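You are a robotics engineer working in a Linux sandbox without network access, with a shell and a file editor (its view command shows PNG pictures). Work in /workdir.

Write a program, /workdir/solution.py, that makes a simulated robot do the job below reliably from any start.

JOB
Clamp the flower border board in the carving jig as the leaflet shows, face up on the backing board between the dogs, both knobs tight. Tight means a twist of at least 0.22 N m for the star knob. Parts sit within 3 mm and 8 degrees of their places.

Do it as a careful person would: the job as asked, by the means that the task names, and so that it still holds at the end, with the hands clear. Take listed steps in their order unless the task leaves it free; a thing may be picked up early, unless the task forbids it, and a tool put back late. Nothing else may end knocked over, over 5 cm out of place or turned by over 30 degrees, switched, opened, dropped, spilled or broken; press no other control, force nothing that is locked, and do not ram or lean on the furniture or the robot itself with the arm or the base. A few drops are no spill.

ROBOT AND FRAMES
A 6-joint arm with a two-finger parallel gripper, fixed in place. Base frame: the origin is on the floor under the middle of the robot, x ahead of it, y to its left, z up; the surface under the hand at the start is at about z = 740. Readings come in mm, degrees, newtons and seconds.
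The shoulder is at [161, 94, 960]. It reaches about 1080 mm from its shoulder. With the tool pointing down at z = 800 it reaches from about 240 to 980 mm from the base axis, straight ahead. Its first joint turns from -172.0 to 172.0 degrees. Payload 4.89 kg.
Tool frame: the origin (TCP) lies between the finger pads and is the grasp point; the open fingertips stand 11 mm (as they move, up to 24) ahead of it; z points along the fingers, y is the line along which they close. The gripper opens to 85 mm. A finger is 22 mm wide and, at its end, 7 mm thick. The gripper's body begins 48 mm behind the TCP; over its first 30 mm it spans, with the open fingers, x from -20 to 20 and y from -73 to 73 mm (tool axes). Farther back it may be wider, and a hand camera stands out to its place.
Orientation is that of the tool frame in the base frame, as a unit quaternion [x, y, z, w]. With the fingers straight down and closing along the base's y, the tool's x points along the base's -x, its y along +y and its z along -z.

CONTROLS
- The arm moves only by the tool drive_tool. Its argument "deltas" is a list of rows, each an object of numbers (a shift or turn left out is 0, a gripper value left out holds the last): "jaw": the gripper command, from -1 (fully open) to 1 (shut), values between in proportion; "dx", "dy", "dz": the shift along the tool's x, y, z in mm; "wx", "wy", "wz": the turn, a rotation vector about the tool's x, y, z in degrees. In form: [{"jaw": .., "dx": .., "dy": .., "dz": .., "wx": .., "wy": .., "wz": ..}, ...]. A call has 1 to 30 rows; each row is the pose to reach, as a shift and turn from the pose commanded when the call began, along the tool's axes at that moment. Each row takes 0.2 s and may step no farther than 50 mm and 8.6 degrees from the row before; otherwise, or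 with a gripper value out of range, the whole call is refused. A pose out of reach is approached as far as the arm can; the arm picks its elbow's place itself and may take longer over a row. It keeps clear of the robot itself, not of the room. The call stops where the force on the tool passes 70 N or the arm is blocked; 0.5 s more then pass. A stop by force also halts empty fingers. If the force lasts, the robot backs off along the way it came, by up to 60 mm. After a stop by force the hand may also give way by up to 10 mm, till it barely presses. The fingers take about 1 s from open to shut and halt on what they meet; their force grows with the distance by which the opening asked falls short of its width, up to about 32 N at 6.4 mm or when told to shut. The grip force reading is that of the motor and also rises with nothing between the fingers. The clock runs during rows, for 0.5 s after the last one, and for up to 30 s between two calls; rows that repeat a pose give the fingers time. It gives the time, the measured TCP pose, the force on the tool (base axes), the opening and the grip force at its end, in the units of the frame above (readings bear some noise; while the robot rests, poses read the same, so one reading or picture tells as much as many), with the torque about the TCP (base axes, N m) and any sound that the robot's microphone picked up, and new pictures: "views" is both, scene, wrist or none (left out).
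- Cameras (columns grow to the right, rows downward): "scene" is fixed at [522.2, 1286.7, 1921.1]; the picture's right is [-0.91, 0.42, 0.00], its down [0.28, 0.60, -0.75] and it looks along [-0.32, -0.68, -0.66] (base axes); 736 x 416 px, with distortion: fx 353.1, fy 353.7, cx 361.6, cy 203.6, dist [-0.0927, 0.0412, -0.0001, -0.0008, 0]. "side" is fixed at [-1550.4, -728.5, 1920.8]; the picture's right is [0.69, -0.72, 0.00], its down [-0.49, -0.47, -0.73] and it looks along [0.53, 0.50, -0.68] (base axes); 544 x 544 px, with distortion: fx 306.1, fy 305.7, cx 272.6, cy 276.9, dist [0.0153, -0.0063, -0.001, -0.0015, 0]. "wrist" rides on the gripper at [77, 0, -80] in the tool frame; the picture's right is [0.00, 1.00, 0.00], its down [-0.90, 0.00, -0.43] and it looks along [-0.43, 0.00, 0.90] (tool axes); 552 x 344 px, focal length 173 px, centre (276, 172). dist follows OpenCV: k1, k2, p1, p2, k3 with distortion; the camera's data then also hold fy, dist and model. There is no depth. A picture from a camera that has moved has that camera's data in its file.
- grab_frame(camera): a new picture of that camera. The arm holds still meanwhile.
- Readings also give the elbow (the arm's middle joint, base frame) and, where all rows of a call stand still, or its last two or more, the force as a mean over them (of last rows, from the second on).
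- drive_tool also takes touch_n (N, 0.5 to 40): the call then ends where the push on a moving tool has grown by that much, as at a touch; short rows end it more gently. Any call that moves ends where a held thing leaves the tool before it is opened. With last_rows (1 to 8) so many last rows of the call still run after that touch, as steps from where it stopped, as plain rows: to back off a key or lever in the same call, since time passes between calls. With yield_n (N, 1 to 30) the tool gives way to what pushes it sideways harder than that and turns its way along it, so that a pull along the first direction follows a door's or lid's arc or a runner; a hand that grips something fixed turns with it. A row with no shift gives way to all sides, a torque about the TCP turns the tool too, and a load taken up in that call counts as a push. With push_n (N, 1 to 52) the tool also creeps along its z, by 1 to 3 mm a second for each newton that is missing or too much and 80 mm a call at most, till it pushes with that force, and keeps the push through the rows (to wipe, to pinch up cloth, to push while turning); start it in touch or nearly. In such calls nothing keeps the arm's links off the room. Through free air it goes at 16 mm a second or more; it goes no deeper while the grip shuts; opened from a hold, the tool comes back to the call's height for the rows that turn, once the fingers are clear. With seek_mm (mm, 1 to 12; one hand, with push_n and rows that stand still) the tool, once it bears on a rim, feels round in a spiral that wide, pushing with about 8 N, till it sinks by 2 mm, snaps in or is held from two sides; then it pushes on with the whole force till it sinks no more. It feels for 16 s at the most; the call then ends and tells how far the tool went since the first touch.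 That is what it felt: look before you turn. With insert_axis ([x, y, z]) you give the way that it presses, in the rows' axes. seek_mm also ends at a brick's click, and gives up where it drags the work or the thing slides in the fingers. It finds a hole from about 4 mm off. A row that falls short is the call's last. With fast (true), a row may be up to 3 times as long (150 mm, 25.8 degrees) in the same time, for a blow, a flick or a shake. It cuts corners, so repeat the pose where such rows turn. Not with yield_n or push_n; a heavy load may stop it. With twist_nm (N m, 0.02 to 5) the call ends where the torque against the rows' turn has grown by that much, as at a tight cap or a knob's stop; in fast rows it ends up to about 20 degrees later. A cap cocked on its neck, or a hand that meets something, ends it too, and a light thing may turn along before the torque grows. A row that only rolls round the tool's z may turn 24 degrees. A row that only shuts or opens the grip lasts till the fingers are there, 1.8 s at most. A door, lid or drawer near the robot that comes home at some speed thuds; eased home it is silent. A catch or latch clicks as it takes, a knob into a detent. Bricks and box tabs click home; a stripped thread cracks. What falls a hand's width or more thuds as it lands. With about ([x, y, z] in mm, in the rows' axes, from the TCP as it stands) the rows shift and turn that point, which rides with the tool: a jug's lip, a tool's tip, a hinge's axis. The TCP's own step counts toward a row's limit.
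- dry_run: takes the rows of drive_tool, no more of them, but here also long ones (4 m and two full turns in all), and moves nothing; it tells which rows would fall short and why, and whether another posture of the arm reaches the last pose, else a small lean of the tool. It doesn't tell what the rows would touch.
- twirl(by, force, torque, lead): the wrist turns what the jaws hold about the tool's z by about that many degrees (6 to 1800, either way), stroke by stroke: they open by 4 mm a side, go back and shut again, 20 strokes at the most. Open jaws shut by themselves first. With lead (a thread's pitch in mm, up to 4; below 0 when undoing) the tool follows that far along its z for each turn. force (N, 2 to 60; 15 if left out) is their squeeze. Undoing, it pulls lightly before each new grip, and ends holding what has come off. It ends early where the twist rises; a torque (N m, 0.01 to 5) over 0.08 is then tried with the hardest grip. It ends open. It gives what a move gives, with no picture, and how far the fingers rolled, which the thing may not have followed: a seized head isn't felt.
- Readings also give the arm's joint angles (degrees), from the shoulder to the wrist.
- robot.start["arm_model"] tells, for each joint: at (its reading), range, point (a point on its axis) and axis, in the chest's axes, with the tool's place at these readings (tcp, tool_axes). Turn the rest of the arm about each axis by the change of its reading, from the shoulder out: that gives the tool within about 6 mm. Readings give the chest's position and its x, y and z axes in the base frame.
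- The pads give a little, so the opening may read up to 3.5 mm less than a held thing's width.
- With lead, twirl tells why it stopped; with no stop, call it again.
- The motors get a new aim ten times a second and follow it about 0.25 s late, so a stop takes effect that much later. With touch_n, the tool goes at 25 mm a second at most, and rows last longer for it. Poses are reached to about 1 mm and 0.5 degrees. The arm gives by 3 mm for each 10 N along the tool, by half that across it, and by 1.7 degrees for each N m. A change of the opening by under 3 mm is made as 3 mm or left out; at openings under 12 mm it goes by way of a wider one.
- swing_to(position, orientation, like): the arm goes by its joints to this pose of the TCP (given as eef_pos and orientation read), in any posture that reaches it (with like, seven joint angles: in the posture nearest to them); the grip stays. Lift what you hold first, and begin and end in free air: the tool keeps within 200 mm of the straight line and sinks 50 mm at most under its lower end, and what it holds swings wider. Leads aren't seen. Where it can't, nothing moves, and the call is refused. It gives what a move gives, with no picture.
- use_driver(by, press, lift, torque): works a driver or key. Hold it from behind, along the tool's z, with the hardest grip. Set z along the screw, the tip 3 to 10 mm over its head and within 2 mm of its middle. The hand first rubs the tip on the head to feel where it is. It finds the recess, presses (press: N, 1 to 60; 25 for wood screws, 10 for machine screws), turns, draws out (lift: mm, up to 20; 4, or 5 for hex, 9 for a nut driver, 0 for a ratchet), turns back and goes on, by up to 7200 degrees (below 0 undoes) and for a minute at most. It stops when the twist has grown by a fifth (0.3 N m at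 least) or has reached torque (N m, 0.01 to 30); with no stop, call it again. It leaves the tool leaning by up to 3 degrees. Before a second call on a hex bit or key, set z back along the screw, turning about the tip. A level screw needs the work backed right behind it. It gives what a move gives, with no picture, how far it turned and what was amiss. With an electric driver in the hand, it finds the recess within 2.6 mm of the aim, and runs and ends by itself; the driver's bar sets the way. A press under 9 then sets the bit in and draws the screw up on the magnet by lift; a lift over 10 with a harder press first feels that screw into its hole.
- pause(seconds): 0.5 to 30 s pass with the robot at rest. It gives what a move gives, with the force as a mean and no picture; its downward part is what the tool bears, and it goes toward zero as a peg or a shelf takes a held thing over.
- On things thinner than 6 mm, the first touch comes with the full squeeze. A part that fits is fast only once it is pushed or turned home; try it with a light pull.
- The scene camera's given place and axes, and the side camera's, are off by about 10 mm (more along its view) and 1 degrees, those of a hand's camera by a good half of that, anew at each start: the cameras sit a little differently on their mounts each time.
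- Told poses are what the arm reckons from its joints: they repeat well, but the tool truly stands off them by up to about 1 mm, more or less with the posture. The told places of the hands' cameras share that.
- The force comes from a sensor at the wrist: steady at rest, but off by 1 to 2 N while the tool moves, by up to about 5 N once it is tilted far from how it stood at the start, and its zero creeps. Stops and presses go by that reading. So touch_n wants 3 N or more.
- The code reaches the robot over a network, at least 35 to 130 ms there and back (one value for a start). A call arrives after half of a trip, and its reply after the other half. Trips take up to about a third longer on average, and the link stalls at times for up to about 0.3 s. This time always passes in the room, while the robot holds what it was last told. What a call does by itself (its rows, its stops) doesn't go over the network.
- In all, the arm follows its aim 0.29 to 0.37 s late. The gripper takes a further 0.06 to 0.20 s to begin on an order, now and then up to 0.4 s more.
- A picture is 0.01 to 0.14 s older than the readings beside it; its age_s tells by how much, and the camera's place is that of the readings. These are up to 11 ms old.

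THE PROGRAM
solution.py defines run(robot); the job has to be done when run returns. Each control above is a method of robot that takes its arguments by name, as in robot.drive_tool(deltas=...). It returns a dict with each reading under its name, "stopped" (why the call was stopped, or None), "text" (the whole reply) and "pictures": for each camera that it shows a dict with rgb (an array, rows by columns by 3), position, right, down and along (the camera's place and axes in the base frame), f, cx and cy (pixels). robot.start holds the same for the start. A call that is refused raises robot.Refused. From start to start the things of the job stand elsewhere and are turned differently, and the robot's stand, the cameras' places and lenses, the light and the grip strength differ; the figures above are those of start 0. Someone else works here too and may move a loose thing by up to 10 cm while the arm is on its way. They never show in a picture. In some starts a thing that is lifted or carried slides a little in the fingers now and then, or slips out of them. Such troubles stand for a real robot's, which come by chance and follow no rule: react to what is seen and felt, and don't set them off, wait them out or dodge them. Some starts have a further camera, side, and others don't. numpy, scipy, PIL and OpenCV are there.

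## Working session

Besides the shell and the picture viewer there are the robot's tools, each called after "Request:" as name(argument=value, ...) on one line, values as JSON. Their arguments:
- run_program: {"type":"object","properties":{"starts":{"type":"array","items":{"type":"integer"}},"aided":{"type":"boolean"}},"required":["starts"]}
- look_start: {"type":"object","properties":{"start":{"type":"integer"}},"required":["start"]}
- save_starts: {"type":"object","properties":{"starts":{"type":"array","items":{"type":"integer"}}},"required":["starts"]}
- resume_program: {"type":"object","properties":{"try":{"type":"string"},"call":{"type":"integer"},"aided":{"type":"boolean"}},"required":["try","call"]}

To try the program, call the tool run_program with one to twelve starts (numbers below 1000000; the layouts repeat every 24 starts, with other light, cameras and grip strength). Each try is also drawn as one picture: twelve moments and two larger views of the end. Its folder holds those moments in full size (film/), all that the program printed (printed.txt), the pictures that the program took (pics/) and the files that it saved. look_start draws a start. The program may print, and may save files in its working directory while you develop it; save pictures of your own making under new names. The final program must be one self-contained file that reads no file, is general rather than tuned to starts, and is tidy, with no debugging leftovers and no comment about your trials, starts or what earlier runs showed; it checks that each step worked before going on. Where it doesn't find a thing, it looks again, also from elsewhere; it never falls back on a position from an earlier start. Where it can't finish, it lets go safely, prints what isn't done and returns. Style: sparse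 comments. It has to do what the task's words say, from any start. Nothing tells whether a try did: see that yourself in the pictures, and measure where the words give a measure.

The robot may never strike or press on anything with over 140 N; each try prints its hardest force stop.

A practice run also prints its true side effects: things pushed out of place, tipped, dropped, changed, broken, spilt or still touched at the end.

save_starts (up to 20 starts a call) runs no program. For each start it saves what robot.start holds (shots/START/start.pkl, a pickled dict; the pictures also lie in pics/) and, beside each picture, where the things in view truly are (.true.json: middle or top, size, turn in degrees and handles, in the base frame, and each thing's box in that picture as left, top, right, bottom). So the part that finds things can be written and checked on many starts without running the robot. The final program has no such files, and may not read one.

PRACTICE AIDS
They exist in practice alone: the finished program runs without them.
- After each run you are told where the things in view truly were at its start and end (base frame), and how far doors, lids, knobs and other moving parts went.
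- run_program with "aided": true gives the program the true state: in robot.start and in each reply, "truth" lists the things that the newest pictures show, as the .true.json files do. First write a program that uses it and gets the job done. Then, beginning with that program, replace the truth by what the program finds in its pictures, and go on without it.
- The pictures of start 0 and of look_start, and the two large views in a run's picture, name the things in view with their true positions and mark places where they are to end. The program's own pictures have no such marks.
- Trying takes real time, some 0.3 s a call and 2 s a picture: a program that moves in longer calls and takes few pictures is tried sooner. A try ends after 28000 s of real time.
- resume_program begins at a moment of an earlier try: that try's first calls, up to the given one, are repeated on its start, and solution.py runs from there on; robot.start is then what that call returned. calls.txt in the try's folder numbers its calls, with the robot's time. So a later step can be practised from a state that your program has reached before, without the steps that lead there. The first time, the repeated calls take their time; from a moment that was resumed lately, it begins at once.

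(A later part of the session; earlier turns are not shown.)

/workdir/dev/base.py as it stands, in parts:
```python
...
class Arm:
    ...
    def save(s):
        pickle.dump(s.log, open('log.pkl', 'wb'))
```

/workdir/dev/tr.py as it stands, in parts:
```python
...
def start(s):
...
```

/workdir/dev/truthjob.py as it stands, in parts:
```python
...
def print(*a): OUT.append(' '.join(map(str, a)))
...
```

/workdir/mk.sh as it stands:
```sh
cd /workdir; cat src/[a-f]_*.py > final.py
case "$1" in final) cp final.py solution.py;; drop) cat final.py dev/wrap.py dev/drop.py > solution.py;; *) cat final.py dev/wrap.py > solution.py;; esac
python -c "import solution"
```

```bash
cd /workdir && cat src/f_job.py
```

```text
# ---------------------------------------------------------------- the job

STEPS = ([Part(DOG, flat_pose(x, y, 5)) for y in (41, -41) for x in (-65, 65)]
         + [Part(BACKING, flat_pose(0, 0, 8)), Part(FLOWER, flat_pose(0, 0, 26))]
         + [Part(kind, flat_pose(x, 0, z)) for kind, z in ((BAR, 44), (KNOB, 70)) for x in (STUD_X, -STUD_X)])
ATTEMPTS = 10
ROOMY, CRAMPED = 2.4, 0.6
DOG_HOLES = [flat_pose(RACK_X, RACK_Y + y, 5) for y in (81, 27, -27, -81)] + [flat_pose(x, y, 5) for x, y, _ in HOLES]

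# Views as x, y, z, yaw and tilt of the tool.
JIG_VIEWS = [(0, 0, 280, -90, -10), (0, -60, 280, -90, -20), (-90, 40, 280, -90, -10), (90, 40, 280, -90, -10)]
HOLE_VIEWS = [(0, -40, 150, -90, 0), (0, 0, 125, 0, 0), (0, 0, 125, 70, 0), (0, -30, 125, -90, 28),
              (0, 0, 125, 180, 0), (0, 20, 170, -90, -25)]
BENCH_VIEWS = [(40, 20, 230, -90, -15), (-250, 20, 230, -90, -15)]
FURTHER_VIEWS = [(-380, -40, 210, -180, -15), (-80, -70, 210, -180, -15), (-40, -70, 210, 0, -15),
                 (200, -70, 170, 0, -15)]


def rests_on(upper, lower):
    """Whether one step's part bears on another's."""
    beside = abs(upper.pose.p[0] - lower.pose.p[0]) > upper.kind.half[0] + lower.kind.half[0]
    return DOG not in (upper.kind, lower.kind) and upper.pose.p[2] > lower.pose.p[2] and not beside


class Job:
    def __init__(self, robot):
        self.arm = Arm(robot)
        self.bench = None
        self.leaflet = []
        self.placed, self.loose = {}, []
        self.tight = {}
        self.load, self.grasp = None, None

    @property
    def parts(self):
        return [*self.placed.values(), *self.loose]

    def blocks(self, without=None):
        return FIXTURE + self.leaflet + [part.block for part in self.parts if part is not without]

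    def missing(self, kind):
        return sum(step.kind is kind for step in STEPS) - sum(part.kind is kind for part in self.parts)

    @property
    def holding(self):
        return self.load is not None and abs(self.arm.opening - self.grasp.width) < 7

    # Moving about

    def way(self, target, body, turning_place):
        """Stops on the lowest way to a pose over the target that passes everything, and the poses along it."""
        start, blocks = self.arm.tool, self.blocks()
        for height in np.arange(target.p[2], max(target.p[2], 260) + 1, 6):
            stops = [start.raised(max(height - start.p[2], 0)), target.raised(height - target.p[2])]
            if turning_place is not None:
                stops[1:1] = [Pose(np.r_[turning_place[:2], height], axes) for axes in (start.R, target.R)]
            poses = [pose for leg in zip(stops, stops[1:]) for pose in self.arm.path(*leg, 20)]
            if all(is_clear(pose(body), blocks, 11) for pose in stops[:1] + poses[::-1]):
                break
        return stops, poses

    def cross(self, target, opening=None):
        """Go to the target or to a pose right over it. The hand turns on the way, or where the arm has the reach."""
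        arm = self.arm
        openings = np.linspace(arm.opening, arm.opening if opening is None else opening, 4)
        body = np.concatenate([hand_points(each) for each in set(openings.round())])
        if self.load:
            body = np.r_[body, Part(self.load, self.grasp.held).surface]
        for turning_place in (None, target.p, arm.tool.p, (0, 80), None):
            (rise, *stops), poses = self.way(target, body, turning_place)
            if all(arm.solve(pose) is not None for pose in poses):
                break
        return ((rise.p[2] < arm.tool.p[2] + 1 or arm.move(rise, 25))
                and all(arm.move(stop, opening=opening) for stop in stops))

    def go(self, target, opening=None):
        return self.cross(target, opening) and (self.arm.tool.p[2] < target.p[2] + 3 or self.arm.move(target))

    def has_room(self, tool, blocks, openings, margin=ROOMY):
        if not all(is_clear(tool(hand_points(opening)), blocks, margin) for opening in openings):
            return False
        wrist = self.arm.wrist_points(tool)
        return wrist is not None and is_clear(wrist, blocks, 65)

    def view_from(self, x, y, z, yaw, tilt):
        """Bring the camera to about this view, nearer to the robot if need be. Returns whether it is there."""
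        robot = self.arm.frame.inverse()([0, 0, 0]) * [1, 1, 0]
        for nearer in (0, 20, 40, 70, 100):
            pose = Pose([x, y, z] + robot / np.linalg.norm(robot) * nearer, hand_axes(yaw, tilt))
            if self.has_room(pose, self.blocks(), [85], 20):
                return self.go(pose, 85)
        return False

    def look(self):
        view = self.arm.look()
        if self.bench is None:
            self.bench = bench_colour(view)
        return read_colours(view, self.bench)

    def looks(self, places):
        return [self.look() for place in places if self.view_from(*place)]

    def close_looks(self, spot):
        """Pictures of a spot from three sides."""
        views = []
        for yaw in (-90, -10, -170, 60, 120):
            if len(views) < 3:
                views += self.looks([(*(spot + yawed(yaw) @ [15, 0, 105]), yaw, 0)])
        return views

    # Finding things

    def find_jig(self):
        arm = self.arm
        home = arm.told_tool
        views = [View(picture, home if name == "wrist" else None) for name, picture in arm.reply["pictures"].items()]
        arm.leave_column()
        for bearing in (0, 50, -50, None):
            for guess in ranked_guesses(views)[:3]:
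                arm.frame = guess
                for place in JIG_VIEWS:
                    holes = match_holes(arm.look()) if self.view_from(*place) else None
                    if holes is not None:
                        arm.frame = guess @ flat_pose(*holes.mean(0), heading(holes[4] - holes[0]))
                        return
            if bearing is not None:
                arm.frame = flat_pose(0, 0, 0)
                arm.move(Pose(yawed(bearing) @ [600, 0, home.p[2]], hand_axes(bearing + 180, -15)))
                views = [arm.look()]
        raise Trouble("the carving jig was not found")

    def measure_jig(self):
        """Fix the jig's frame and the camera's seat by looking at the dog holes from all sides."""
        arm, seen = self.arm, []
        for count, place in enumerate(HOLE_VIEWS * 2, 1):
            if self.view_from(*place):
                view = arm.look()
                rims = hole_rims(view)
                if len(rims) >= 4:
                    seen.append((view, rims))
                    frame, mount, error = calibrate(seen, arm.frame, arm.mount)
                    if error < 0.6 and np.linalg.norm(frame.p - arm.frame.p) < 30:
                        arm.frame, arm.mount = frame, mount
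                    else:
                        seen.pop()
            if count >= len(HOLE_VIEWS) and len(seen) >= 5:
                return arm.find_seat([view for view, _ in seen])
        raise Trouble("the dog holes could not be measured")

    def is_new(self, part):
        return is_clear(part.pose.p, self.leaflet + [other.block for other in self.parts], 2)

    def note(self, part, views):
        if part.kind is FLOWER:
            ways = [part.turned(*spin) for spin in np.r_[np.zeros((1, 3)), 180 * np.eye(3)]]
            part = max((way for way in ways if way.pose.R[2, 2] > -0.3),
                       key=lambda way: sum(rosette_side(way, view) for view in views))
        self.loose.append(part)

    def note_upright(self, views):
        for kind in filter(self.missing, KINDS):
            blocks, guesses = self.blocks()[1:], [step for step in STEPS if step.kind is kind]
            guesses += ([Part(DOG, pose) for pose in DOG_HOLES] if kind is DOG
                        else search(kind, views, self.parts, np.eye(3), count=6))
            fits = [fit(guess, views, blocks, ON_BENCH) for guess in guesses if self.is_new(guess)]
            for part, merit in sorted(fits, key=lambda each: -each[1]):
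                if merit > (0.6 if kind is DOG else 0.72) and self.missing(kind) and self.is_new(part):
                    if kind is not KNOB or fit(part.turned(180, 0, 0), views, blocks, ON_BENCH)[1] < merit + 0.02:
                        self.note(part, views)

    def note_fallen(self, kind, views):
        tried = []
        for merit, rough in sightings(kind, views, self.parts, self.blocks()[1:]):
            spot, size = rough.pose.p, kind.half[0]
            if merit < 0.25 or len(tried) == 4 or not self.missing(kind):
                return
            if self.is_new(rough) and all(np.linalg.norm(spot - other) > 30 + size / 2 for other in tried):
                tried.append(spot)
                close = self.close_looks(spot)
                for merit, part in sightings(kind, close, self.parts, self.blocks()[1:]):
                    if merit > 0.55 and np.linalg.norm(part.pose.p - spot) < 40 + size and self.is_new(part):
                        self.note(part, close)
                        break

    def in_place(self, part, views, leeway):
        """The part as the pictures show it where it is meant to sit, or None. Looks closer if in doubt."""
        for closer in (False, True):
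            views = self.close_looks(part.pose.p) if closer else views
            seen, merit = fit(part, views, self.blocks(part)[1:], ON_BENCH)
            near = np.linalg.norm(seen.pose.p - part.pose.p) < leeway + (part.kind.half[0] < 50)
            square = part.kind.round or np.linalg.norm(rotation_between(part.pose.R, seen.pose.R)) < 5
            right_way = part.kind is not FLOWER or sum(rosette_side(seen, view) for view in views) > 0.1
            if merit > (0.55 if part.kind is DOG else 0.65) and near and square and right_way:
                return seen
        return None

    def check_placed(self, views):
        """Strike off the parts that are no longer in their places, and what was put on top of them."""
        for step in reversed(STEPS):
            above = [other for other in self.placed if rests_on(other, step)]
            hidden = any(np.allclose(other.pose.p[:2], step.pose.p[:2]) for other in above)
            if step in self.placed and not hidden and not self.in_place(self.placed[step], views, 2.6):
                if any(other in self.tight for other in above):
                    raise Trouble(f"the {step.kind.name} has moved under a tightened knob")
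                for other in above + [step]:
                    del self.placed[other]
                self.tight.pop(step, None)

    def survey(self, after_mishap=False):
        """Check the parts that were put in, and find the others."""
        views = self.looks(BENCH_VIEWS)
        self.leaflet = leaflet_blocks(views) or self.leaflet
        self.loose = []
        self.check_placed(views)
        if not after_mishap:
            self.note_upright(views)
        if any(map(self.missing, KINDS)):
            views += self.looks(FURTHER_VIEWS)
            self.note_upright(views)
            for kind in filter(self.missing, KINDS):
                self.note_fallen(kind, views)

    # Planning

    def reachable(self, grasp, goals, blocks, margin=ROOMY):
        """The first of the goals at which the hand has room to let go."""
        for goal in goals:
            tool = grasp.tool(goal)
            if (tool.R[2, 2] < -0.45 and abs(tool.R[2, 1]) < 0.55
                    and self.has_room(tool, blocks, [grasp.width + 10], margin)
                    and self.has_room(tool.raised(70), blocks, [])):
                return goal
        return None

    def plan(self, part, goals, without, margin):
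        """A grasp on the part and the goal that it can be taken to, or None."""
        blocks = self.blocks(without)
        others = [other.block for other in self.loose if other is not without]
        if not is_clear(part.surface + 8 * UP, blocks[len(FIXTURE):], -4):
            return None
        goals = [goal for goal in goals if all(is_clear(Part(part.kind, goal.raised(lift)).surface, others, -0.5)
                                               for lift in (0, 20))]
        goals.sort(key=lambda goal: np.linalg.norm(rotation_between(part.pose.R, goal.R)))
        uprights = np.reshape([goal.R[2] for goal in goals], (-1, 3))
        for grasp in grasps(part, margin < ROOMY) if goals else []:
            if (uprights @ grasp.held.R[2] < -0.45).any():
                tool = grasp.tool(part.pose)
                goal = (is_clear(tool(hand_points(grasp.opening)), [part.block], 0.5)
                        and self.has_room(tool, blocks, [grasp.opening, grasp.width], margin)
                        and self.has_room(tool.raised(70), blocks, []) and self.reachable(grasp, goals, blocks, margin))
                if goal:
                    return grasp, goal
        return None

    @cached_property
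    def bench_spots(self):
        """Spots on the bench that are within reach."""
        spots = grid(np.arange(-340, 141, 20), np.arange(-40, 161, 40), BENCH).reshape(-1, 3)
        return np.array([spot for spot in spots if all(self.arm.solve(Pose(spot + aside, hand_axes(-90))) is not None
                                                       for aside in disc(15, 100, count=4))])

    def bench_places(self, part, rest):
        """Poses on the freest patches of the bench where a part can be put down to be gripped anew."""
        blocks, poses = self.blocks(part)[1:], []
        for yaw in range(0, 360, 45):
            shape = Part(part.kind, Pose(np.zeros(3), yawed(yaw) @ rest))
            spots = self.bench_spots[:, None] - UP * shape.bottom
            room = np.min([each.distance(spots + shape.surface[::5]).min(1) for each in blocks], 0)
            if room.max() > 20:
                poses.append(shape.pose.shifted(spots[room.argmax(), 0]))
        return poses

    def candidates(self, step):
        parts = [part for part in self.loose if part.kind is step.kind]
        return sorted(parts, key=lambda part: np.linalg.norm(part.pose.p - step.pose.p))

    def fittings(self, step, margin):
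        """(part, goals, final) for taking a part to its place, or to the bench for a better grip."""
        turns = [0] if step.kind is FLOWER else range(0, 360, step.kind.period)
        goals = [step.pose.nudged([0, 0, 0, 0, 0, yaw]) for yaw in turns]
        if step.kind in (BACKING, BAR):
            goals += [goal.nudged([0, 0, 0, 180, 0, 0]) for goal in goals]
        for part in self.candidates(step):
            yield part, goals, True
        for part, rest in itertools.product(self.candidates(step), rests(step.kind)):
            places = self.bench_places(part, rest)
            yield part, [pose for pose in places if self.plan(Part(part.kind, pose), goals, part, margin)], False

    def hindrances(self, step):
        """Loose parts that lie on the step's place, or at or next to a part for it."""
        wanted = [part.block for part in [step] + self.candidates(step)]
        parts = [part for part in self.loose if not is_clear(part.surface, wanted, 15)]
        return sorted(parts, key=lambda part: (is_clear(part.surface, wanted[:1], 15), -part.pose.p[2]))

    def clearings(self, step):
        for part in self.hindrances(step):
            for rest in rests(part.kind):
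                yield part, self.bench_places(part, rest), False

    def choose(self, step, margins):
        """A loose part, a grasp, where to take it and whether that is its place."""
        for clearing, margin in itertools.product((False, True), margins):
            for part, goals, final in self.clearings(step) if clearing else self.fittings(step, margin):
                plan = self.plan(part, goals, part, margin)
                if plan:
                    return part, *plan, final
        return None

    # Handling

    def reach_for(self, part, grasp):
        """Bring the open fingers round a part, looking on the way whether it still lies there."""
        for height in (85, 30):
            target = grasp.tool(part.pose).raised(height)
            if not (self.go(target, grasp.opening) if height > 30 else self.arm.move(target)):
                return False
            view, blocks = self.look(), self.blocks(part)
            seen, merit = fit(part, [view], blocks[1:], ON_BENCH)
            if merit > 0.6:
                part.pose = seen.pose
            gone = merit < 0.45 and outline(part, view, blocks[1:])[2] > 0.35
            if merit < 0.9 and not part.kind.round:
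                gone = gone or fit_lengthwise(part, view, blocks[1:]) > max(merit + 0.1, 0.8)
            if gone or not self.has_room(grasp.tool(part.pose), blocks, [grasp.opening], CRAMPED - 1):
                return False
        if np.linalg.norm(grasp.tool(part.pose).p[:2] - self.arm.tool.p[:2]) > 3:
            self.arm.move(grasp.tool(part.pose).raised(30))
        return self.arm.move(grasp.tool(part.pose), 5, touch_n=8)

    def pick(self, part, grasp):
        arm = self.arm
        if self.reach_for(part, grasp):
            arm.set_jaws(0)
            place = arm.tool.inverse()(part.pose.p)
            place[1] = grasp.held.p[1]
            self.load, self.grasp = part.kind, Grasp(Pose(place, grasp.held.R), grasp.width, grasp.opening)
            if self.holding and arm.move(arm.tool.raised(25), 8) and self.holding:
                self.loose.remove(part)
                return True
        return False

    def check_grip(self):
        """Look how the load sits in the fingers, and allow for it if it has slid. Returns whether it has."""
        view, held = self.look(), self.grasp.held
        freedom = np.array([2 * (self.load.half[0] < 50), 0.5, 3, 0, 3, 1])
        seen, merit = fit(Part(self.load, view.tool @ held), [view], [], freedom, view.tool.R, (8, 6, 4, 3, 2, 2))
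        now = view.tool.inverse() @ seen.pose
        now.p[1] = held.p[1]
        now.R = turn([0, rotation_between(now.R.T, held.R.T)[1], 0]) @ held.R
        slid = np.linalg.norm(Part(self.load, now).points - Part(self.load, held).points, axis=1).max()
        if merit > 0.7 and slid > 2.3:
            self.grasp.held = now
        return self.grasp.held is now

    def descend(self, goal, heights):
        """Lower the load through heights over a pose till it touches. The arm's scatter is averaged out on the way."""
        for count, height in enumerate(heights, 1):
            load = self.arm.look().tool @ self.grasp.held
            by = (goal.raised(height).p - load.p) / [count, count, 1]
            yaw = (load.R @ rotation_between(load.R, goal.R))[2]
            if not (self.holding and self.arm.shift(by, yaw * (abs(yaw) > 0.33), touch_n=6)):
                return

    def lower(self, goal, fitted, slack=5.5):
        """Carry the load to a pose and lower it till it bears. Returns whether it bears at the right height."""
        arm = self.arm
        if not self.cross(self.grasp.tool(goal).raised(40)):
            return False
        if self.check_grip() and not self.cross(self.grasp.tool(goal).raised(40)):
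            return False
        level = self.grasp.tool(goal).p[2]
        stages = np.linspace(arm.tool.p[2] - level, 36, 5 if self.load in BOARDS else 2)[1:]
        self.descend(goal, [*stages, -6] if fitted else [-20])
        # A load that has slid in the fingers bears early. Feeling round then would lever a dog out of its hole.
        early = 3 if fitted and self.load in (BAR, KNOB) else 8
        if self.holding and fitted and self.load not in BOARDS and arm.tool.p[2] > level + early - 0.5:
            arm.feel_in()
        return self.holding and (-slack if fitted else -np.inf) < arm.tool.p[2] - level < early

    def let_go(self):
        """Open the fingers and draw them up."""
        arm = self.arm
        if self.load:
            arm.set_jaws(max(arm.opening, self.grasp.width) + 10)
        self.load = None
        if arm.tool.R[2, 2] > -0.95:
            arm.move(arm.tool.nudged([0, 0, -12, 0, 0, 0]))
        arm.move(arm.tool.raised(75), 25)

    def drag(self, part):
        """Draw a part that the fingers cannot get round into the open, with their tips on its top."""
        arm, blocks, points = self.arm, self.blocks(part), part.surface
        top = part.pose.p + UP * (points[:, 2].max() - part.pose.p[2] + fingertip(0))

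        def room(by):
            along = [clearance(points + by * share, blocks[1:]) for share in (0.3, 0.6, 1)]
            return min(along[-1], 20) + 3 * min(*along, 0) + clearance(part.pose.p + by, blocks[1:]) / 4

        shifts = sorted(np.r_[disc(25, 0), disc(45, 0)], key=room, reverse=True)
        for shift, yaw in itertools.product(shifts[:6], (-90, 0, 180, 90)):
            tool = Pose(top, hand_axes(yaw))
            if all(self.has_room(tool.shifted(shift * share), blocks, [0]) for share in (0, 0.5, 1)):
                if self.go(tool.raised(15), 0) and not arm.move(tool.raised(-12), 5, touch_n=8):
                    arm.move(arm.tool.shifted(shift), 5, touch_n=20)
                return self.let_go()

    def put_aside(self):
        """Lay a load that is still in the hand on the bench."""
        if self.holding:
            part = Part(self.load, self.arm.tool @ self.grasp.held)
            for rest in rests(self.load):
                goal = self.reachable(self.grasp, self.bench_places(part, rest), self.blocks())
                if goal and self.lower(goal, False):
                    break
            else:
                if self.holding:
                    self.arm.move(self.arm.tool.raised(-200), 5, touch_n=6)
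        self.let_go()

    def put_in(self, step, margins):
        choice = self.choose(step, margins)
        if not choice:
            for part in self.hindrances(step)[:1]:
                self.drag(part)
            return False
        part, grasp, goal, final = choice
        if not self.pick(part, grasp):
            self.let_go()
        elif not any(self.holding and self.lower(goal, final, slack) for slack in (2, 5.5, 5.5)):
            self.put_aside()
        else:
            if final and step.kind is DOG:
                # Dogs at the outer side of their holes leave the boards the most room.
                self.arm.shift(np.array([0, 1.5 * np.sign(goal.p[1]), 0.4]))
            self.let_go()
            seen = final and self.in_place(Part(step.kind, goal), [self.look()], 2.0)
            if seen:
                self.placed[step] = seen if step.kind is KNOB else Part(step.kind, goal)
        return step in self.placed

    def find_on_stud(self, knob):
        """See how far a knob has been turned and run down. Returns whether it is seen."""
        x, y, _ = knob.pose.p
        for closer in (False, True):
            views = self.close_looks(knob.pose.p) if closer else [self.look()]
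            fits = [fit(Part(KNOB, flat_pose(x, y, SEATED + 3, yaw)), views, self.blocks(knob)[1:], ON_STUD)
                    for yaw in (0, 20, 40)]
            seen, merit = max(fits, key=lambda each: each[1])
            if merit > 0.7:
                knob.pose = seen.pose
                return True
        return False

    def tighten(self, step):
        arm, knob, twist = self.arm, self.placed[step], 0.0
        flats, yaw = heading(knob.pose.R[:, 0]) + 30, heading(arm.tool.R[:, 1]) - 90
        tool = Pose(knob.pose.p + UP * (fingertip(34.4) - 4), hand_axes(yaw + wrap(flats - yaw, 60)))
        if self.go(tool.raised(35), 50) and arm.move(tool, 5, touch_n=8) and any(arm.twirl() for _ in range(4)):
            twist = arm.wring()
        arm.set_jaws(50)
        self.let_go()
        if self.find_on_stud(knob) and knob.pose.p[2] < SEATED + 3.5 and twist > TIGHT:
            self.tight[step] = twist
        return step in self.tight

    def open_steps(self):
        return [step for step in STEPS if step not in (self.tight if step.kind is KNOB else self.placed)]

    def work(self):
        """Do the steps in order, looking everything over after each sort of part and after each mishap."""
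        self.find_jig()
        self.measure_jig()
        self.survey()
        attempts = Counter()
        while steps := self.open_steps():
            for step in (step for step in steps if step.kind is steps[0].kind):
                attempts[step] += 1
                if attempts[step] > ATTEMPTS:
                    raise Trouble(f"a {step.kind.name} could not be fitted")
                margins = (ROOMY,) if attempts[step] % 2 else (ROOMY, CRAMPED)
                fitted = step in self.placed or self.put_in(step, margins)
                done = fitted and (step.kind is not KNOB or self.tighten(step))
                if not done:
                    break
            self.survey(after_mishap=not done)


def run(robot):
    job = Job(robot)
    try:
        job.work()
        twists = " and ".join(f"{twist:.2f}" for twist in job.tight.values())
        print(f"The flower border board is clamped. The knobs took {twists} N m.")
    except (Trouble, robot.Refused) as trouble:
        undone = ", ".join(step.kind.name for step in job.open_steps())
        print(f"Stopped: {trouble}. Not done: {undone or 'seating the board'}.")
        job.put_aside()
```

```bash
cd /workdir && cat src/a_head.py src/c_arm.py; cat dev/wrap.py
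```

```text
"""Clamp the flower border board in the carving jig.

Lengths are in mm and angles in degrees. The jig frame has its origin on top of the plate, in
its middle, with x towards the dog rack and y towards the bench's front edge.
"""
import itertools
from collections import Counter
from dataclasses import dataclass
from functools import cached_property, lru_cache

import cv2
import numpy as np
from scipy.ndimage import map_coordinates
from scipy.optimize import least_squares
from scipy.spatial.transform import Rotation

BENCH_HEIGHT = 740.0
BENCH = -26.0
PLATE = (160.0, 85.5)
HOLES = np.array([[x, y, 0.0] for x in (-65, 65) for y in (-69.6, -41, 41, 69.6)])
HOLE_RADIUS = 7.5
STUD_X, STUD_TOP = 118.0, 67.0
RACK_X, RACK_Y = 218.0, -10.0
LEAFLET = (210.0, 80.0, 165.0)
PITCH = 1.25
SEATED = 63.0
TIGHT, FIRM = 0.24, 0.36

DOWN = np.diag([-1.0, 1.0, -1.0])
UP = np.array([0.0, 0.0, 1.0])


class Trouble(Exception):
    """The job cannot go on."""


def turn(vector):
    return Rotation.from_rotvec(vector, degrees=True).as_matrix()


def yawed(angle):
    return turn([0, 0, angle])


def hand_axes(yaw, tilt=0.0):
    """Tool axes with the camera facing along yaw; a positive tilt lowers the camera."""
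    return yawed(yaw) @ DOWN @ turn([0, -tilt, 0])


def wrap(angle, period=360.0):
    return (angle + period / 2) % period - period / 2


def heading(vector):
    return float(np.degrees(np.arctan2(vector[1], vector[0])))


def rotation_between(first, second):
    return Rotation.from_matrix(first.T @ second).as_rotvec(degrees=True)


def corners(x0, x1, y0, y1, z0, z1):
    return np.array(list(itertools.product((x0, x1), (y0, y1), (z0, z1))), float)


def fingertip(opening):
    """How far the fingertips stand ahead of the TCP."""
    return 11 + 0.925 * (np.sqrt(57.15 ** 2 - (opening / 2 - 4.9) ** 2) - 43.04)


@dataclass
class Pose:
    p: np.ndarray
    R: np.ndarray

    def __call__(self, points):
        return np.asarray(points, float) @ self.R.T + self.p

    def __matmul__(self, other):
        return Pose(self(other.p), self.R @ other.R)

    def inverse(self):
        return Pose(-self.R.T @ self.p, self.R.T)

    def shifted(self, by):
        return Pose(self.p + by, self.R)

    def raised(self, by):
        return self.shifted(UP * by)

    def nudged(self, by):
        """Shifted by by[:3] and turned by by[3:] along its own axes."""
        return self @ Pose(np.asarray(by[:3], float), turn(by[3:]))


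def flat_pose(x, y, z, yaw=0.0):
    return Pose(np.array([x, y, z], float), yawed(yaw))


# ---------------------------------------------------------------- the arm

ROW_KEYS = ("dx", "dy", "dz", "wx", "wy", "wz")
# The first joint's angle at which the upper arm, unless it leans far out, meets the robot's column.
COLUMN = -107.5


class Kinematics:
    JOINTS = [0, 1, 3, 4, 5, 6]

    def __init__(self, start):
        model = start["arm_model"]
        self.at, self.limits, self.points, self.axes = (
            np.array(model[key], float)[self.JOINTS] for key in ("at", "range", "point", "axis"))
        self.axes /= np.linalg.norm(self.axes, axis=1, keepdims=True)
        self.chest = Pose(np.array(start["chest position"], float), np.array(start["chest axes"], float).T)
        tool_axes = Rotation.from_matrix(np.array(model["tool_axes"]).T).as_matrix()
        self.tool = Pose(np.array(model["tcp"], float), tool_axes)

    def forward(self, angles):
        pose, points, axes = self.chest, [], []
        for R, point, axis in zip(turn(self.axes * (angles - self.at)[:, None]), self.points, self.axes):
            points.append(pose(point))
            axes.append(pose.R @ axis)
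            pose = pose @ Pose(point - R @ point, R)
        return pose @ self.tool, np.array(points), np.array(axes)

    def solve(self, target):
        """Joint angles for a tool pose in the start's posture, or None if it is not well in reach."""
        angles = self.at.copy()
        swing = wrap(heading(target.p) - heading(self.chest(self.tool.p)))
        angles[[0, 5]] += swing, swing - wrap(heading(target.R[:, 1]) - heading(self.tool.R[:, 1]))
        for _ in range(25):
            pose, points, axes = self.forward(angles)
            error = np.r_[(target.p - pose.p) / 300, Rotation.from_matrix(target.R @ pose.R.T).as_rotvec()]
            if abs(error).max() < 1e-3:
                angles[5] = wrap(angles[5])
                inside = (angles > self.limits[:, 0] + 6) & (angles < self.limits[:, 1] - 6)
                free = angles[0] > COLUMN - max(angles[1] - 20, 0) / 3
                return angles if inside.all() and free and angles[2] > 30 and 25 < angles[4] < 155 else None
            jacobian = np.c_[np.cross(axes, pose.p - points) / 300, axes].T
            step = np.degrees(np.linalg.solve(jacobian.T @ jacobian + 1e-4 * np.eye(6), jacobian.T @ error))
            angles += step * min(1, 25 / abs(step).max())
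            angles[2] = max(angles[2], 10)
        return None


class Arm:
    """Moves the tool, given in the jig frame, and keeps the last readings."""

    def __init__(self, robot):
        self.robot = robot
        self.reply = robot.start
        self.kinematics = Kinematics(robot.start)
        self.frame = flat_pose(0, 0, 0)
        self.mount = np.zeros(6)
        self.seat, self.bias = None, np.zeros(3)

    @property
    def told_tool(self):
        return Pose(self.bias + self.reply["eef_pos"], Rotation.from_quat(self.reply["orientation"]).as_matrix())

    @property
    def tool(self):
        return self.frame.inverse() @ self.told_tool

    @property
    def opening(self):
        return float(self.reply["gripper_width"])

    @property
    def angles(self):
        return np.array(self.reply["joint angles"], float)[Kinematics.JOINTS]

    def solve(self, pose):
        return self.kinematics.solve(self.frame @ pose)

    def wrist_points(self, pose):
        """Points in the forearm and the wrist with the tool at a pose, or None if it is out of reach."""
        angles = self.solve(pose)
        if angles is None:
            return None
        joints = np.r_[self.frame.inverse()(self.kinematics.forward(angles)[1][2:5]), pose([[0, 0, -242]])]
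        return np.linspace(joints[:-1], joints[1:], 5).reshape(-1, 3)

    def drive(self, rows, opening=None, **options):
        deltas = [dict(zip(ROW_KEYS, map(float, row))) for row in rows]
        if opening is not None:
            deltas = [dict(row, jaw=float(np.clip(1 - opening / 42.5, -1, 1))) for row in deltas]
        self.reply = self.robot.drive_tool(deltas=deltas, **options)
        return self.reply["stopped"]

    def path(self, start, target, step=35.0):
        """Poses along the straight line to a target, turning the way that the wrist allows."""
        spin = wrap(heading(target.R[:, 1]) - heading(start.R[:, 1]))
        first, last = self.solve(start), self.solve(target)
        if last is not None:
            change = last - (self.angles if first is None else first)
            spin += 360 * round((change[0] - change[5] - spin) / 360)
        lean = rotation_between(start.R, yawed(-spin) @ target.R)
        count = np.ceil(max(np.linalg.norm(target.p - start.p) / step, (abs(spin) + np.linalg.norm(lean)) / 7.5, 1))
        return [Pose(start.p + (target.p - start.p) * share, yawed(spin * share) @ start.R @ turn(lean * share))
                for share in np.arange(1, count + 1) / count]

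    def move(self, target, step=35.0, opening=None, **options):
        """Go straight to a pose. Returns whether the tool got there without a stop."""
        for _ in range(6):
            start = self.tool
            poses = self.path(start, target, step)
            stretch = poses[:22]
            rows = [np.r_[start.inverse()(pose.p), rotation_between(start.R, pose.R)] for pose in stretch]
            if self.drive(rows + rows[-1:], opening, **options) or np.linalg.norm(self.tool.p - stretch[-1].p) > 10:
                return False
            if len(stretch) == len(poses):
                return True
        return False

    def leave_column(self):
        """Swing the arm away from the robot's column, beside which it cannot draw in."""
        swing = COLUMN + 10 - self.angles[0]
        if swing > 0:
            self.move(self.frame.inverse() @ self.kinematics.forward(self.angles + swing * np.eye(6)[0])[0])

    def shift(self, by, yaw=0.0, **options):
        """Shift sideways, turn about the vertical and go on slowly up or down. Returns whether it ran to its end."""
        heights = np.linspace(0, by[2], int(min(abs(by[2]) / 5 + 2, 29)))[1:]
        rows = [np.r_[np.r_[by[:2], z] @ self.tool.R, yaw * self.tool.R[2]] for z in heights]
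        return not self.drive(rows + rows[-1:], **options)

    def feel_in(self):
        """Press lightly downwards and feel round for the hole or the stud."""
        self.drive([np.zeros(6)] * 3, push_n=10, seek_mm=4, insert_axis=(self.tool.R.T @ -UP).tolist())

    def twirl(self):
        """Run a knob down its thread. Returns whether the twist rose."""
        self.reply = self.robot.twirl(by=1800, force=20, torque=0.25, lead=PITCH)
        return bool(self.reply["stopped"])

    def twist(self, readings):
        """Mean torque about the vertical, positive against a clockwise turn."""
        return float(np.mean([self.pause()["ft_torque"][2] for _ in range(readings)]))

    def wring(self):
        """Turn a knob on till it is firm or the fingers ride up its lobes. Returns the twist that it took."""
        if self.angles[5] > 90:
            self.move(self.tool.nudged([0, 0, 0, 0, 0, -120]))
        twists, idle = [0.0, 0.0], self.twist(3)
        self.set_jaws(0)
        narrowest = self.opening
        for _ in range(16):
            self.drive([[0, 0, 0, 0, 0, 4]] * 2)
            twists.append(self.twist(8) - idle)
            narrowest = min(narrowest, self.opening)
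            if np.mean(twists[-3:]) > FIRM or self.opening > narrowest + 2:
                break
        return float(np.convolve(twists, np.ones(3) / 3).max())

    def set_jaws(self, opening):
        return self.drive([np.zeros(6)], opening)

    def pause(self, seconds=0.5):
        self.reply = self.robot.pause(seconds=seconds)
        return self.reply

    def find_seat(self, views):
        """Fit the camera's told place on the hand and the steady error in the readings of the tool's place."""
        terms = np.concatenate([np.c_[view.told_tool.R, np.eye(3)] for view in views])
        gaps = np.concatenate([view.told.p - view.told_tool.p for view in views])
        place, self.bias = np.split(np.linalg.lstsq(terms, gaps, rcond=None)[0], 2)
        axes = Rotation.from_matrix([view.told_tool.R.T @ view.told.R for view in views]).mean()
        self.seat = Pose(place, axes.as_matrix())

    def look(self):
        """A picture from the hand. Its camera's pose tells the tool's more finely than the readings do."""
        view = View(self.robot.grab_frame(camera="wrist")["pictures"]["wrist"], self.told_tool, self.opening)
        if self.seat:
            view.told_tool = view.told @ self.seat.inverse()
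        return view.place(self.frame, self.mount)



import pickle, time, traceback
OUT = []; LOG = []
def say(*a): OUT.append(' '.join(map(str, a)))
class Guard(BaseException): pass
class Rec:
    def __init__(s, robot):
        s.robot = robot; s.start = robot.start; s.Refused = robot.Refused; s.truth = None; s.n = 0
    def __getattr__(s, k):
        f = getattr(s.robot, k)
        def g(**kw):
            s.n += 1
            if s.n > 1100: raise Guard('too many calls')
            r = f(**kw)
            if k == 'grab_frame': s.truth = r.get('truth'); s.pic = r['pictures'][kw['camera']]
            ex = [l[:110] for l in r['text'].split('\n') if not l.startswith(('t:','eef','orien','ft_','gripper_w','grasp_f','joint','elbow','chest','mean f','taken','stops so far')) and 'changed by as much' not in l and 'it sank and bears' not in l]
            if ex: say('      >', s.n, k, r.get('t'), ex)
            return r
        return g
def short(x):
    if isinstance(x, Part): return f"{x.kind.name}{x.pose.p.round(1).tolist()}y{heading(x.pose.R[:,0]):.0f}t{np.degrees(np.arccos(np.clip(x.pose.R[2,2],-1,1))):.0f}"
    if isinstance(x, Pose): return f"P{x.p.round(1).tolist()}"
    if isinstance(x, Grasp): return f"G{x.held.p.round(1).tolist()}w{x.width}/{x.opening}"
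    if isinstance(x, Kind): return x.name
    if isinstance(x, float): return '%.2f' % x
    if isinstance(x, (tuple, list)): return '(' + ' '.join(map(short, x)) + ')' if len(x) < 12 and not (x and isinstance(x[0], View)) else '..'
    if isinstance(x, np.ndarray): return str(x.round(1).tolist())
    return str(x)
JOB = []; TAG = ['']
def trace(cls, name, extra=lambda s: ''):
    f = getattr(cls, name)
    def g(s, *a, **k):
        old = TAG[0]; TAG[0] = name; t = time.process_time(); pre = short(a)
        try: r = f(s, *a, **k)
        finally: TAG[0] = old
        arm = JOB[0].arm
        say(f"{arm.robot.n} t{arm.reply['t']:.0f} L{len(LOG)} {name}", pre, '=', short(r), extra(s), 'cpu%.0f' % (time.process_time() - t) if time.process_time() - t > 3 else '')
        return r
    setattr(cls, name, g)
for n in ('find_jig', 'choose', 'reach_for', 'put_aside', 'in_place', 'note_fallen', 'find_on_stud', 'drag'): trace(Job, n)
trace(Job, 'measure_jig', lambda s: short((s.arm.frame, heading(s.arm.frame.R[:, 0]), s.arm.mount)))
trace(Job, 'survey', lambda s: short(s.loose))
trace(Job, 'pick', lambda s: f'w{s.arm.opening} tilt{np.degrees(np.arcsin(s.arm.tool.R[2,0])):.0f}')
trace(Job, 'check_grip', lambda s: short(s.grasp))
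trace(Job, 'lower', lambda s: f'w{s.arm.opening} at{short(s.arm.tool @ s.grasp.held)} tilt{np.degrees(np.arcsin(s.arm.tool.R[2,0])):.0f}')
trace(Job, 'tighten'); trace(Job, 'put_in')
trace(Arm, 'twirl', lambda s: f"{s.reply.get('fingers rolled')} z{s.tool.p[2]:.1f} j{s.angles[5]:.0f} F{s.reply['ft_force']}")
trace(Arm, 'twist', lambda s: f'w{s.opening} g{s.reply["grasp_force"]}'); trace(Arm, 'wring')
_look = Arm.look
def look(arm):
    v = _look(arm); j = JOB[0]
    LOG.append(dict(tag=TAG[0], pic=arm.robot.pic, tool=(arm.told_tool.p, arm.told_tool.R), opening=arm.opening, truth=arm.robot.truth, frame=(arm.frame.p, arm.frame.R), mount=arm.mount, t=arm.reply['t'], n=arm.robot.n, bench=j.bench,
                    known=[(p.kind.name, p.pose.p, p.pose.R, p in j.placed.values()) for p in j.parts], load=j.load and (j.load.name, j.grasp.held.p, j.grasp.held.R)))
    return v
Arm.look = look
_line = Job.descend
def line_up(s, goal, heights):
    old = TAG[0]; TAG[0] = 'line_up'; n = len(LOG); _line(s, goal, heights); TAG[0] = old
    if s.load in (BACKING, FLOWER):
        P = [s.arm.frame.inverse() @ Pose(np.array(l['pic']['position']), Rotation.from_matrix(np.array([l['pic'][k] for k in ('right', 'down', 'along')]).T).as_matrix()) @ s.arm.seat.inverse() @ s.grasp.held for l in LOG[n:]]
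        say('    line', *['%.2f/%.2f' % (p.p[1] - goal.p[1], wrap(heading(p.R[:, 0]), 180)) for p in P])
Job.descend = line_up
_fit = fit
def fit(part, views, *a, **k):
    r = _fit(part, views, *a, **k)
    if TAG[0] in ('reach_for', 'check_grip', 'in_place', 'find_on_stud'):
        say('    fit', TAG[0], 'q%.2f' % r[1], (r[0].pose.p - part.pose.p).round(1).tolist(), rotation_between(part.pose.R, r[0].pose.R).round(1).tolist())
    return r
_init = Job.__init__
def init(s, robot): _init(s, robot); JOB[:] = [s]
Job.__init__ = init
_run = run
def run(robot):
    del OUT[:], LOG[:]
    try: _run(Rec(robot))
    except BaseException: say(traceback.format_exc()); print('CRASH', traceback.format_exc()[-300:])
    finally: pickle.dump(LOG, open('log.pkl', 'wb')); open('out.txt', 'w').write('\n'.join(OUT) + '\n')
```

```bash
cd /workdir && python3 - <<'EOF'
from PIL import Image, ImageDraw
d='runs/061_start5016/pics/'
ns=[323,325,327,338,340,342]
sheet=Image.new('RGB',(552*3,344*2))
for i,n in enumerate(ns):
    im=Image.open(d+f'{n}_wrist.png').convert('RGB'); ImageDraw.Draw(im).text((4,4),str(n),fill=(255,255,0))
    sheet.paste(im,(552*(i%3),344*(i//3)))
sheet.save('/tmp/loss5016.png')
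EOF
```

```text
(no output)
```

View /tmp/loss5016.png

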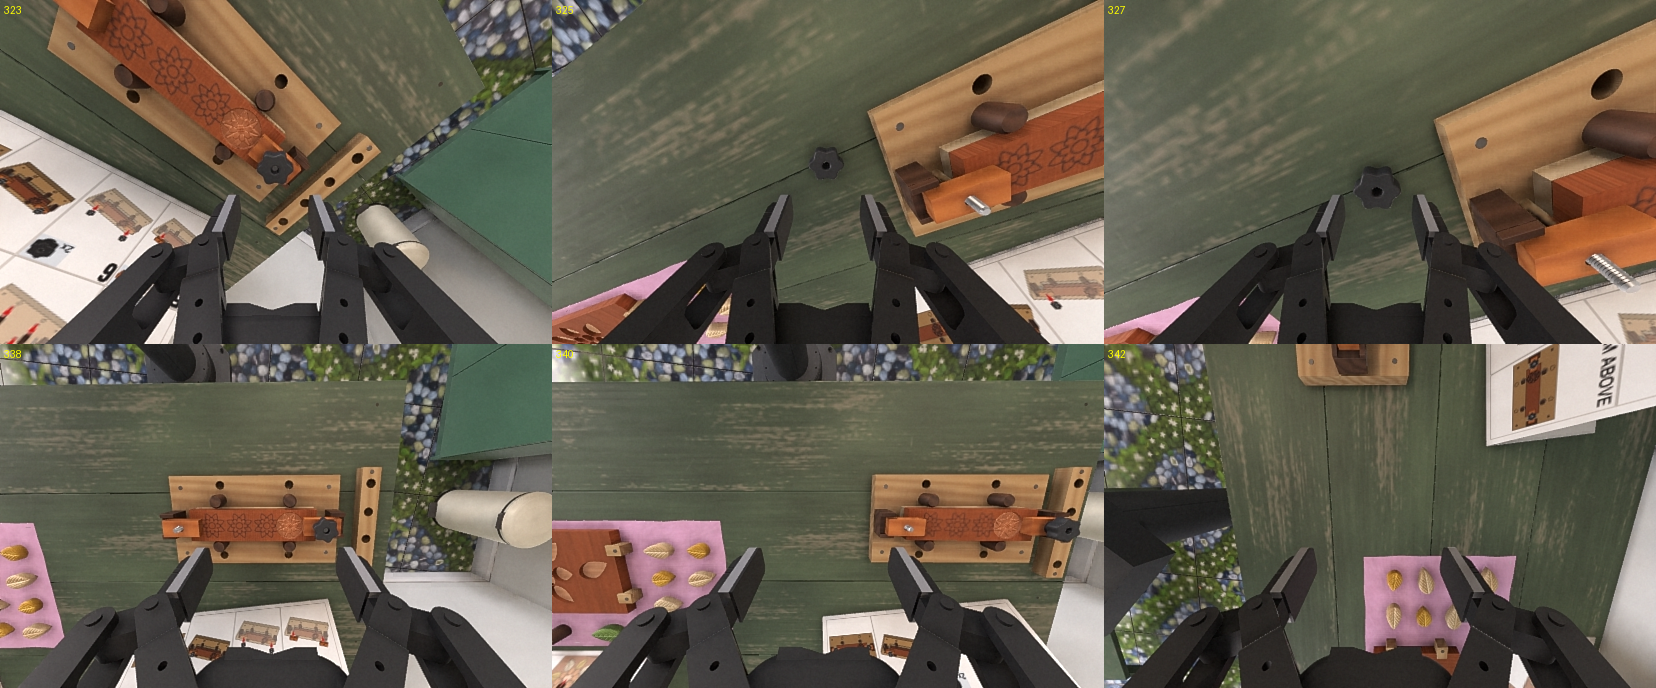

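```bash
cd /workdir && cat > solution.py <<'EOF'
def run(robot):
    print(robot.start["text"])
    for camera in ("wrist", "scene"):
        r = robot.grab_frame(camera=camera)
        print([t for t in r.get("truth", []) if "knob" in str(t)])
EOF
sed -n 286,297p runs/061_start5016/calls.txt
```

```text
286 573.6 s drive_tool
287 573.7 s grab_frame
288 576.1 s drive_tool
289 577.4 s drive_tool
290 579.1 s drive_tool
291 580.8 s drive_tool
292 581.9 s drive_tool
293 583.6 s drive_tool
294 585.1 s drive_tool
295 586.6 s drive_tool
296 588.9 s drive_tool
297 589.0 s grab_frame
```

Request:
resume_program(try="061_start5016", call=290, aided=true)

```text
start 5016: the program ran to its end; ended at 579 s after 2 calls; force stops 0; side effects: jg knob1 is still touched; picture: runs/062_start5016/film.png
truly, at the start (base frame, mm): pale backing board middle [709.0, -13.0, 748.0], turned -138.0 degrees; flower border board middle [526.0, -169.0, 750.0], turned -128.0 degrees; bench dog middle [870.0, 46.0, 771.0], turned 45.0 degrees; bench dog middle [909.0, 8.0, 771.0], turned 45.0 degrees; bench dog middle [947.0, -30.0, 771.0], turned 45.0 degrees; bench dog middle [985.0, -69.0, 771.0], turned 45.0 degrees; clamp bar middle [656.0, -409.0, 748.0], turned 165.0 degrees; clamp bar middle [493.0, -393.0, 748.0], turned 51.0 degrees; star knob middle [568.0, -276.0, 751.0], turned 140.0 degrees; star knob middle [785.0, -336.0, 751.0], turned 80.0 degrees
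truly, at the end (base frame, mm): pale backing board middle [767.0, -158.0, 774.0], turned -135.0 degrees; flower border board middle [767.0, -159.0, 792.0], turned -135.0 degrees; bench dog middle [783.0, -83.0, 771.0], turned 44.0 degrees; bench dog middle [691.0, -175.0, 771.0], turned 46.0 degrees; clamp bar middle [850.0, -75.0, 810.0], turned -135.0 degrees; clamp bar middle [684.0, -242.0, 810.0], turned 45.0 degrees; star knob middle [569.0, -276.0, 776.0], turned 140.0 degrees; star knob middle [850.0, -75.0, 829.0], turned 88.0 degrees; short petal middle [445.0, -579.0, 748.0], turned -143.0 degrees; long petal middle [491.0, -625.0, 748.0], turned 57.0 degrees; short petal middle [537.0, -671.0, 748.0], turned -124.0 degrees; carving jig leaflet middle [953.0, -404.0, 873.0], turned -128.0 degrees; long petal middle [385.0, -639.0, 748.0], turned -137.0 degrees; short petal middle [431.0, -685.0, 748.0], turned 50.0 degrees; long petal middle [583.0, -717.0, 748.0], turned 55.0 degrees
t: 579.1
eef_pos: [568.7, -275.9, 795.9]
orientation: [0.576, 0.818, 0.002, -0.003]
ft_force: [0.1, 0.6, -0.6]
ft_torque: [-0.09, 0.0, -0.01]
gripper_width: 34.5
grasp_force: 29.6
joint angles: [-42.0, 28.8, 0.0, 109.7, 138.2, 89.8, 28.3]
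elbow: [216.9, -132.0, 1332.0]
joints allow a turn about the tool's z of: [140.0, -200.0]
chest position: [0.1, 0.1, 960.0]
chest axes: [[1.0, 0.0, 0.0], [0.0, 1.0, 0.0], [0.0, 0.0, 1.0]]
[{'name': 'star knob', 'centre': [569.0, -276.0, 776.0], 'size': [34.0, 40.0, 22.0], 'yaw': 140.0, 'tilt': 1, 'foot_top_z': [765.0, 787.0]}, {'name': 'star knob', 'centre': [850.0, -75.0, 829.0], 'size': [34.0, 40.0, 22.0], 'yaw': 88.0, 'tilt': 0, 'foot_top_z': [818.0, 840.0]}]
[{'name': 'star knob', 'centre': [569.0, -276.0, 776.0], 'size': [34.0, 40.0, 22.0], 'yaw': 140.0, 'tilt': 1, 'foot_top_z': [765.0, 787.0]}, {'name': 'star knob', 'centre': [850.0, -75.0, 829.0], 'size': [34.0, 40.0, 22.0], 'yaw': 88.0, 'tilt': 0, 'foot_top_z': [818.0, 840.0]}]
```

Request:
resume_program(try="061_start5016", call=291, aided=true)

```text
start 5016: the program ran to its end; ended at 581 s after 2 calls; force stops 0; side effects: none; picture: runs/063_start5016/film.png
truly, at the start (base frame, mm): pale backing board middle [709.0, -13.0, 748.0], turned -138.0 degrees; flower border board middle [526.0, -169.0, 750.0], turned -128.0 degrees; bench dog middle [870.0, 46.0, 771.0], turned 45.0 degrees; bench dog middle [909.0, 8.0, 771.0], turned 45.0 degrees; bench dog middle [947.0, -30.0, 771.0], turned 45.0 degrees; bench dog middle [985.0, -69.0, 771.0], turned 45.0 degrees; clamp bar middle [656.0, -409.0, 748.0], turned 165.0 degrees; clamp bar middle [493.0, -393.0, 748.0], turned 51.0 degrees; star knob middle [568.0, -276.0, 751.0], turned 140.0 degrees; star knob middle [785.0, -336.0, 751.0], turned 80.0 degrees
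truly, at the end (base frame, mm): pale backing board middle [767.0, -158.0, 774.0], turned -135.0 degrees; flower border board middle [767.0, -159.0, 792.0], turned -135.0 degrees; bench dog middle [783.0, -83.0, 771.0], turned 44.0 degrees; bench dog middle [691.0, -175.0, 771.0], turned 46.0 degrees; bench dog middle [750.0, -233.0, 771.0], turned 45.0 degrees; bench dog middle [842.0, -142.0, 771.0], turned 46.0 degrees; clamp bar middle [850.0, -75.0, 810.0], turned -135.0 degrees; clamp bar middle [684.0, -242.0, 810.0], turned 45.0 degrees; star knob middle [568.0, -276.0, 863.0], turned 140.0 degrees; star knob middle [850.0, -75.0, 829.0], turned 88.0 degrees; short petal middle [445.0, -579.0, 748.0], turned -143.0 degrees; long petal middle [491.0, -625.0, 748.0], turned 57.0 degrees; carving jig leaflet middle [953.0, -404.0, 873.0], turned -128.0 degrees; short petal middle [537.0, -671.0, 748.0], turned -124.0 degrees; long petal middle [385.0, -639.0, 748.0], turned -137.0 degrees
t: 580.8
eef_pos: [568.4, -275.6, 895.5]
orientation: [0.576, 0.818, 0.003, -0.004]
ft_force: [-0.3, 0.1, -0.7]
ft_torque: [-0.02, -0.06, 0.0]
gripper_width: 34.5
grasp_force: 29.6
joint angles: [-42.0, 19.4, 0.0, 105.2, 124.2, 89.8, 28.3]
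elbow: [169.9, -89.0, 1361.0]
joints allow a turn about the tool's z of: [140.0, -200.0]
chest position: [0.1, 0.1, 960.0]
chest axes: [[1.0, 0.0, 0.0], [0.0, 1.0, 0.0], [0.0, 0.0, 1.0]]
[{'name': 'star knob', 'centre': [568.0, -276.0, 863.0], 'size': [34.0, 40.0, 22.0], 'yaw': 140.0, 'tilt': 3, 'foot_top_z': [850.0, 875.0]}, {'name': 'star knob', 'centre': [850.0, -75.0, 829.0], 'size': [34.0, 40.0, 22.0], 'yaw': 88.0, 'tilt': 0, 'foot_top_z': [818.0, 840.0]}]
[{'name': 'star knob', 'centre': [568.0, -276.0, 863.0], 'size': [34.0, 40.0, 22.0], 'yaw': 140.0, 'tilt': 3, 'foot_top_z': [850.0, 875.0]}, {'name': 'star knob', 'centre': [850.0, -75.0, 829.0], 'size': [34.0, 40.0, 22.0], 'yaw': 88.0, 'tilt': 0, 'foot_top_z': [818.0, 840.0]}]
```

Request:
resume_program(try="061_start5016", call=292, aided=true)

```text
start 5016: the program ran to its end; ended at 582 s after 2 calls; force stops 0; side effects: jg knob1 on the floor; picture: runs/064_start5016/film.png
truly, at the start (base frame, mm): pale backing board middle [709.0, -13.0, 748.0], turned -138.0 degrees; flower border board middle [526.0, -169.0, 750.0], turned -128.0 degrees; bench dog middle [870.0, 46.0, 771.0], turned 45.0 degrees; bench dog middle [909.0, 8.0, 771.0], turned 45.0 degrees; bench dog middle [947.0, -30.0, 771.0], turned 45.0 degrees; bench dog middle [985.0, -69.0, 771.0], turned 45.0 degrees; clamp bar middle [656.0, -409.0, 748.0], turned 165.0 degrees; clamp bar middle [493.0, -393.0, 748.0], turned 51.0 degrees; star knob middle [568.0, -276.0, 751.0], turned 140.0 degrees; star knob middle [785.0, -336.0, 751.0], turned 80.0 degrees
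truly, at the end (base frame, mm): pale backing board middle [767.0, -158.0, 774.0], turned -135.0 degrees; flower border board middle [767.0, -159.0, 792.0], turned -135.0 degrees; bench dog middle [783.0, -83.0, 771.0], turned 44.0 degrees; bench dog middle [691.0, -175.0, 771.0], turned 46.0 degrees; bench dog middle [750.0, -233.0, 771.0], turned 45.0 degrees; bench dog middle [842.0, -142.0, 771.0], turned 46.0 degrees; clamp bar middle [850.0, -75.0, 810.0], turned -135.0 degrees; clamp bar middle [684.0, -242.0, 810.0], turned 45.0 degrees; star knob middle [416.0, -50.0, 461.0], turned -116.0 degrees; star knob middle [850.0, -75.0, 829.0], turned 88.0 degrees; carving jig leaflet middle [953.0, -404.0, 873.0], turned -128.0 degrees; short petal middle [445.0, -579.0, 748.0], turned -143.0 degrees; long petal middle [491.0, -625.0, 748.0], turned 57.0 degrees; short petal middle [537.0, -671.0, 748.0], turned -124.0 degrees
t: 581.9
eef_pos: [625.6, -259.3, 896.7]
orientation: [0.482, 0.876, 0.001, 0.0]
ft_force: [-0.2, -0.1, -0.3]
ft_torque: [0.0, -0.07, 0.0]
gripper_width: 0.0
grasp_force: 23.9
joint angles: [-37.1, 24.4, 0.0, 97.6, 122.0, 89.8, 20.5]
elbow: [203.9, -101.0, 1347.0]
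joints allow a turn about the tool's z of: [150.0, -190.0]
chest position: [0.1, 0.1, 960.0]
chest axes: [[1.0, 0.0, 0.0], [0.0, 1.0, 0.0], [0.0, 0.0, 1.0]]
stopped in row 3: the held thing left the tool; the commanded pose is now the measured one
[{'name': 'star knob', 'centre': [453.0, -80.0, 732.0], 'size': [34.0, 40.0, 22.0], 'yaw': 152.0, 'tilt': 76, 'foot_top_z': [709.0, 756.0]}, {'name': 'star knob', 'centre': [850.0, -75.0, 829.0], 'size': [34.0, 40.0, 22.0], 'yaw': 88.0, 'tilt': 0, 'foot_top_z': [818.0, 840.0]}]
[{'name': 'star knob', 'centre': [427.0, -59.0, 571.0], 'size': [34.0, 40.0, 22.0], 'yaw': 166.0, 'tilt': 102, 'foot_top_z': [545.0, 596.0]}, {'name': 'star knob', 'centre': [850.0, -75.0, 829.0], 'size': [34.0, 40.0, 22.0], 'yaw': 88.0, 'tilt': 0, 'foot_top_z': [818.0, 840.0]}]
```

```bash
cd /workdir && sh mk.sh final && md5sum solution.py final.py && ls runs | tail -4
```

```text
513bea4fc8d137195a0e5a436f0877a1  solution.py
513bea4fc8d137195a0e5a436f0877a1  final.py
061_start5027
062_start5016
063_start5016
064_start5016
```

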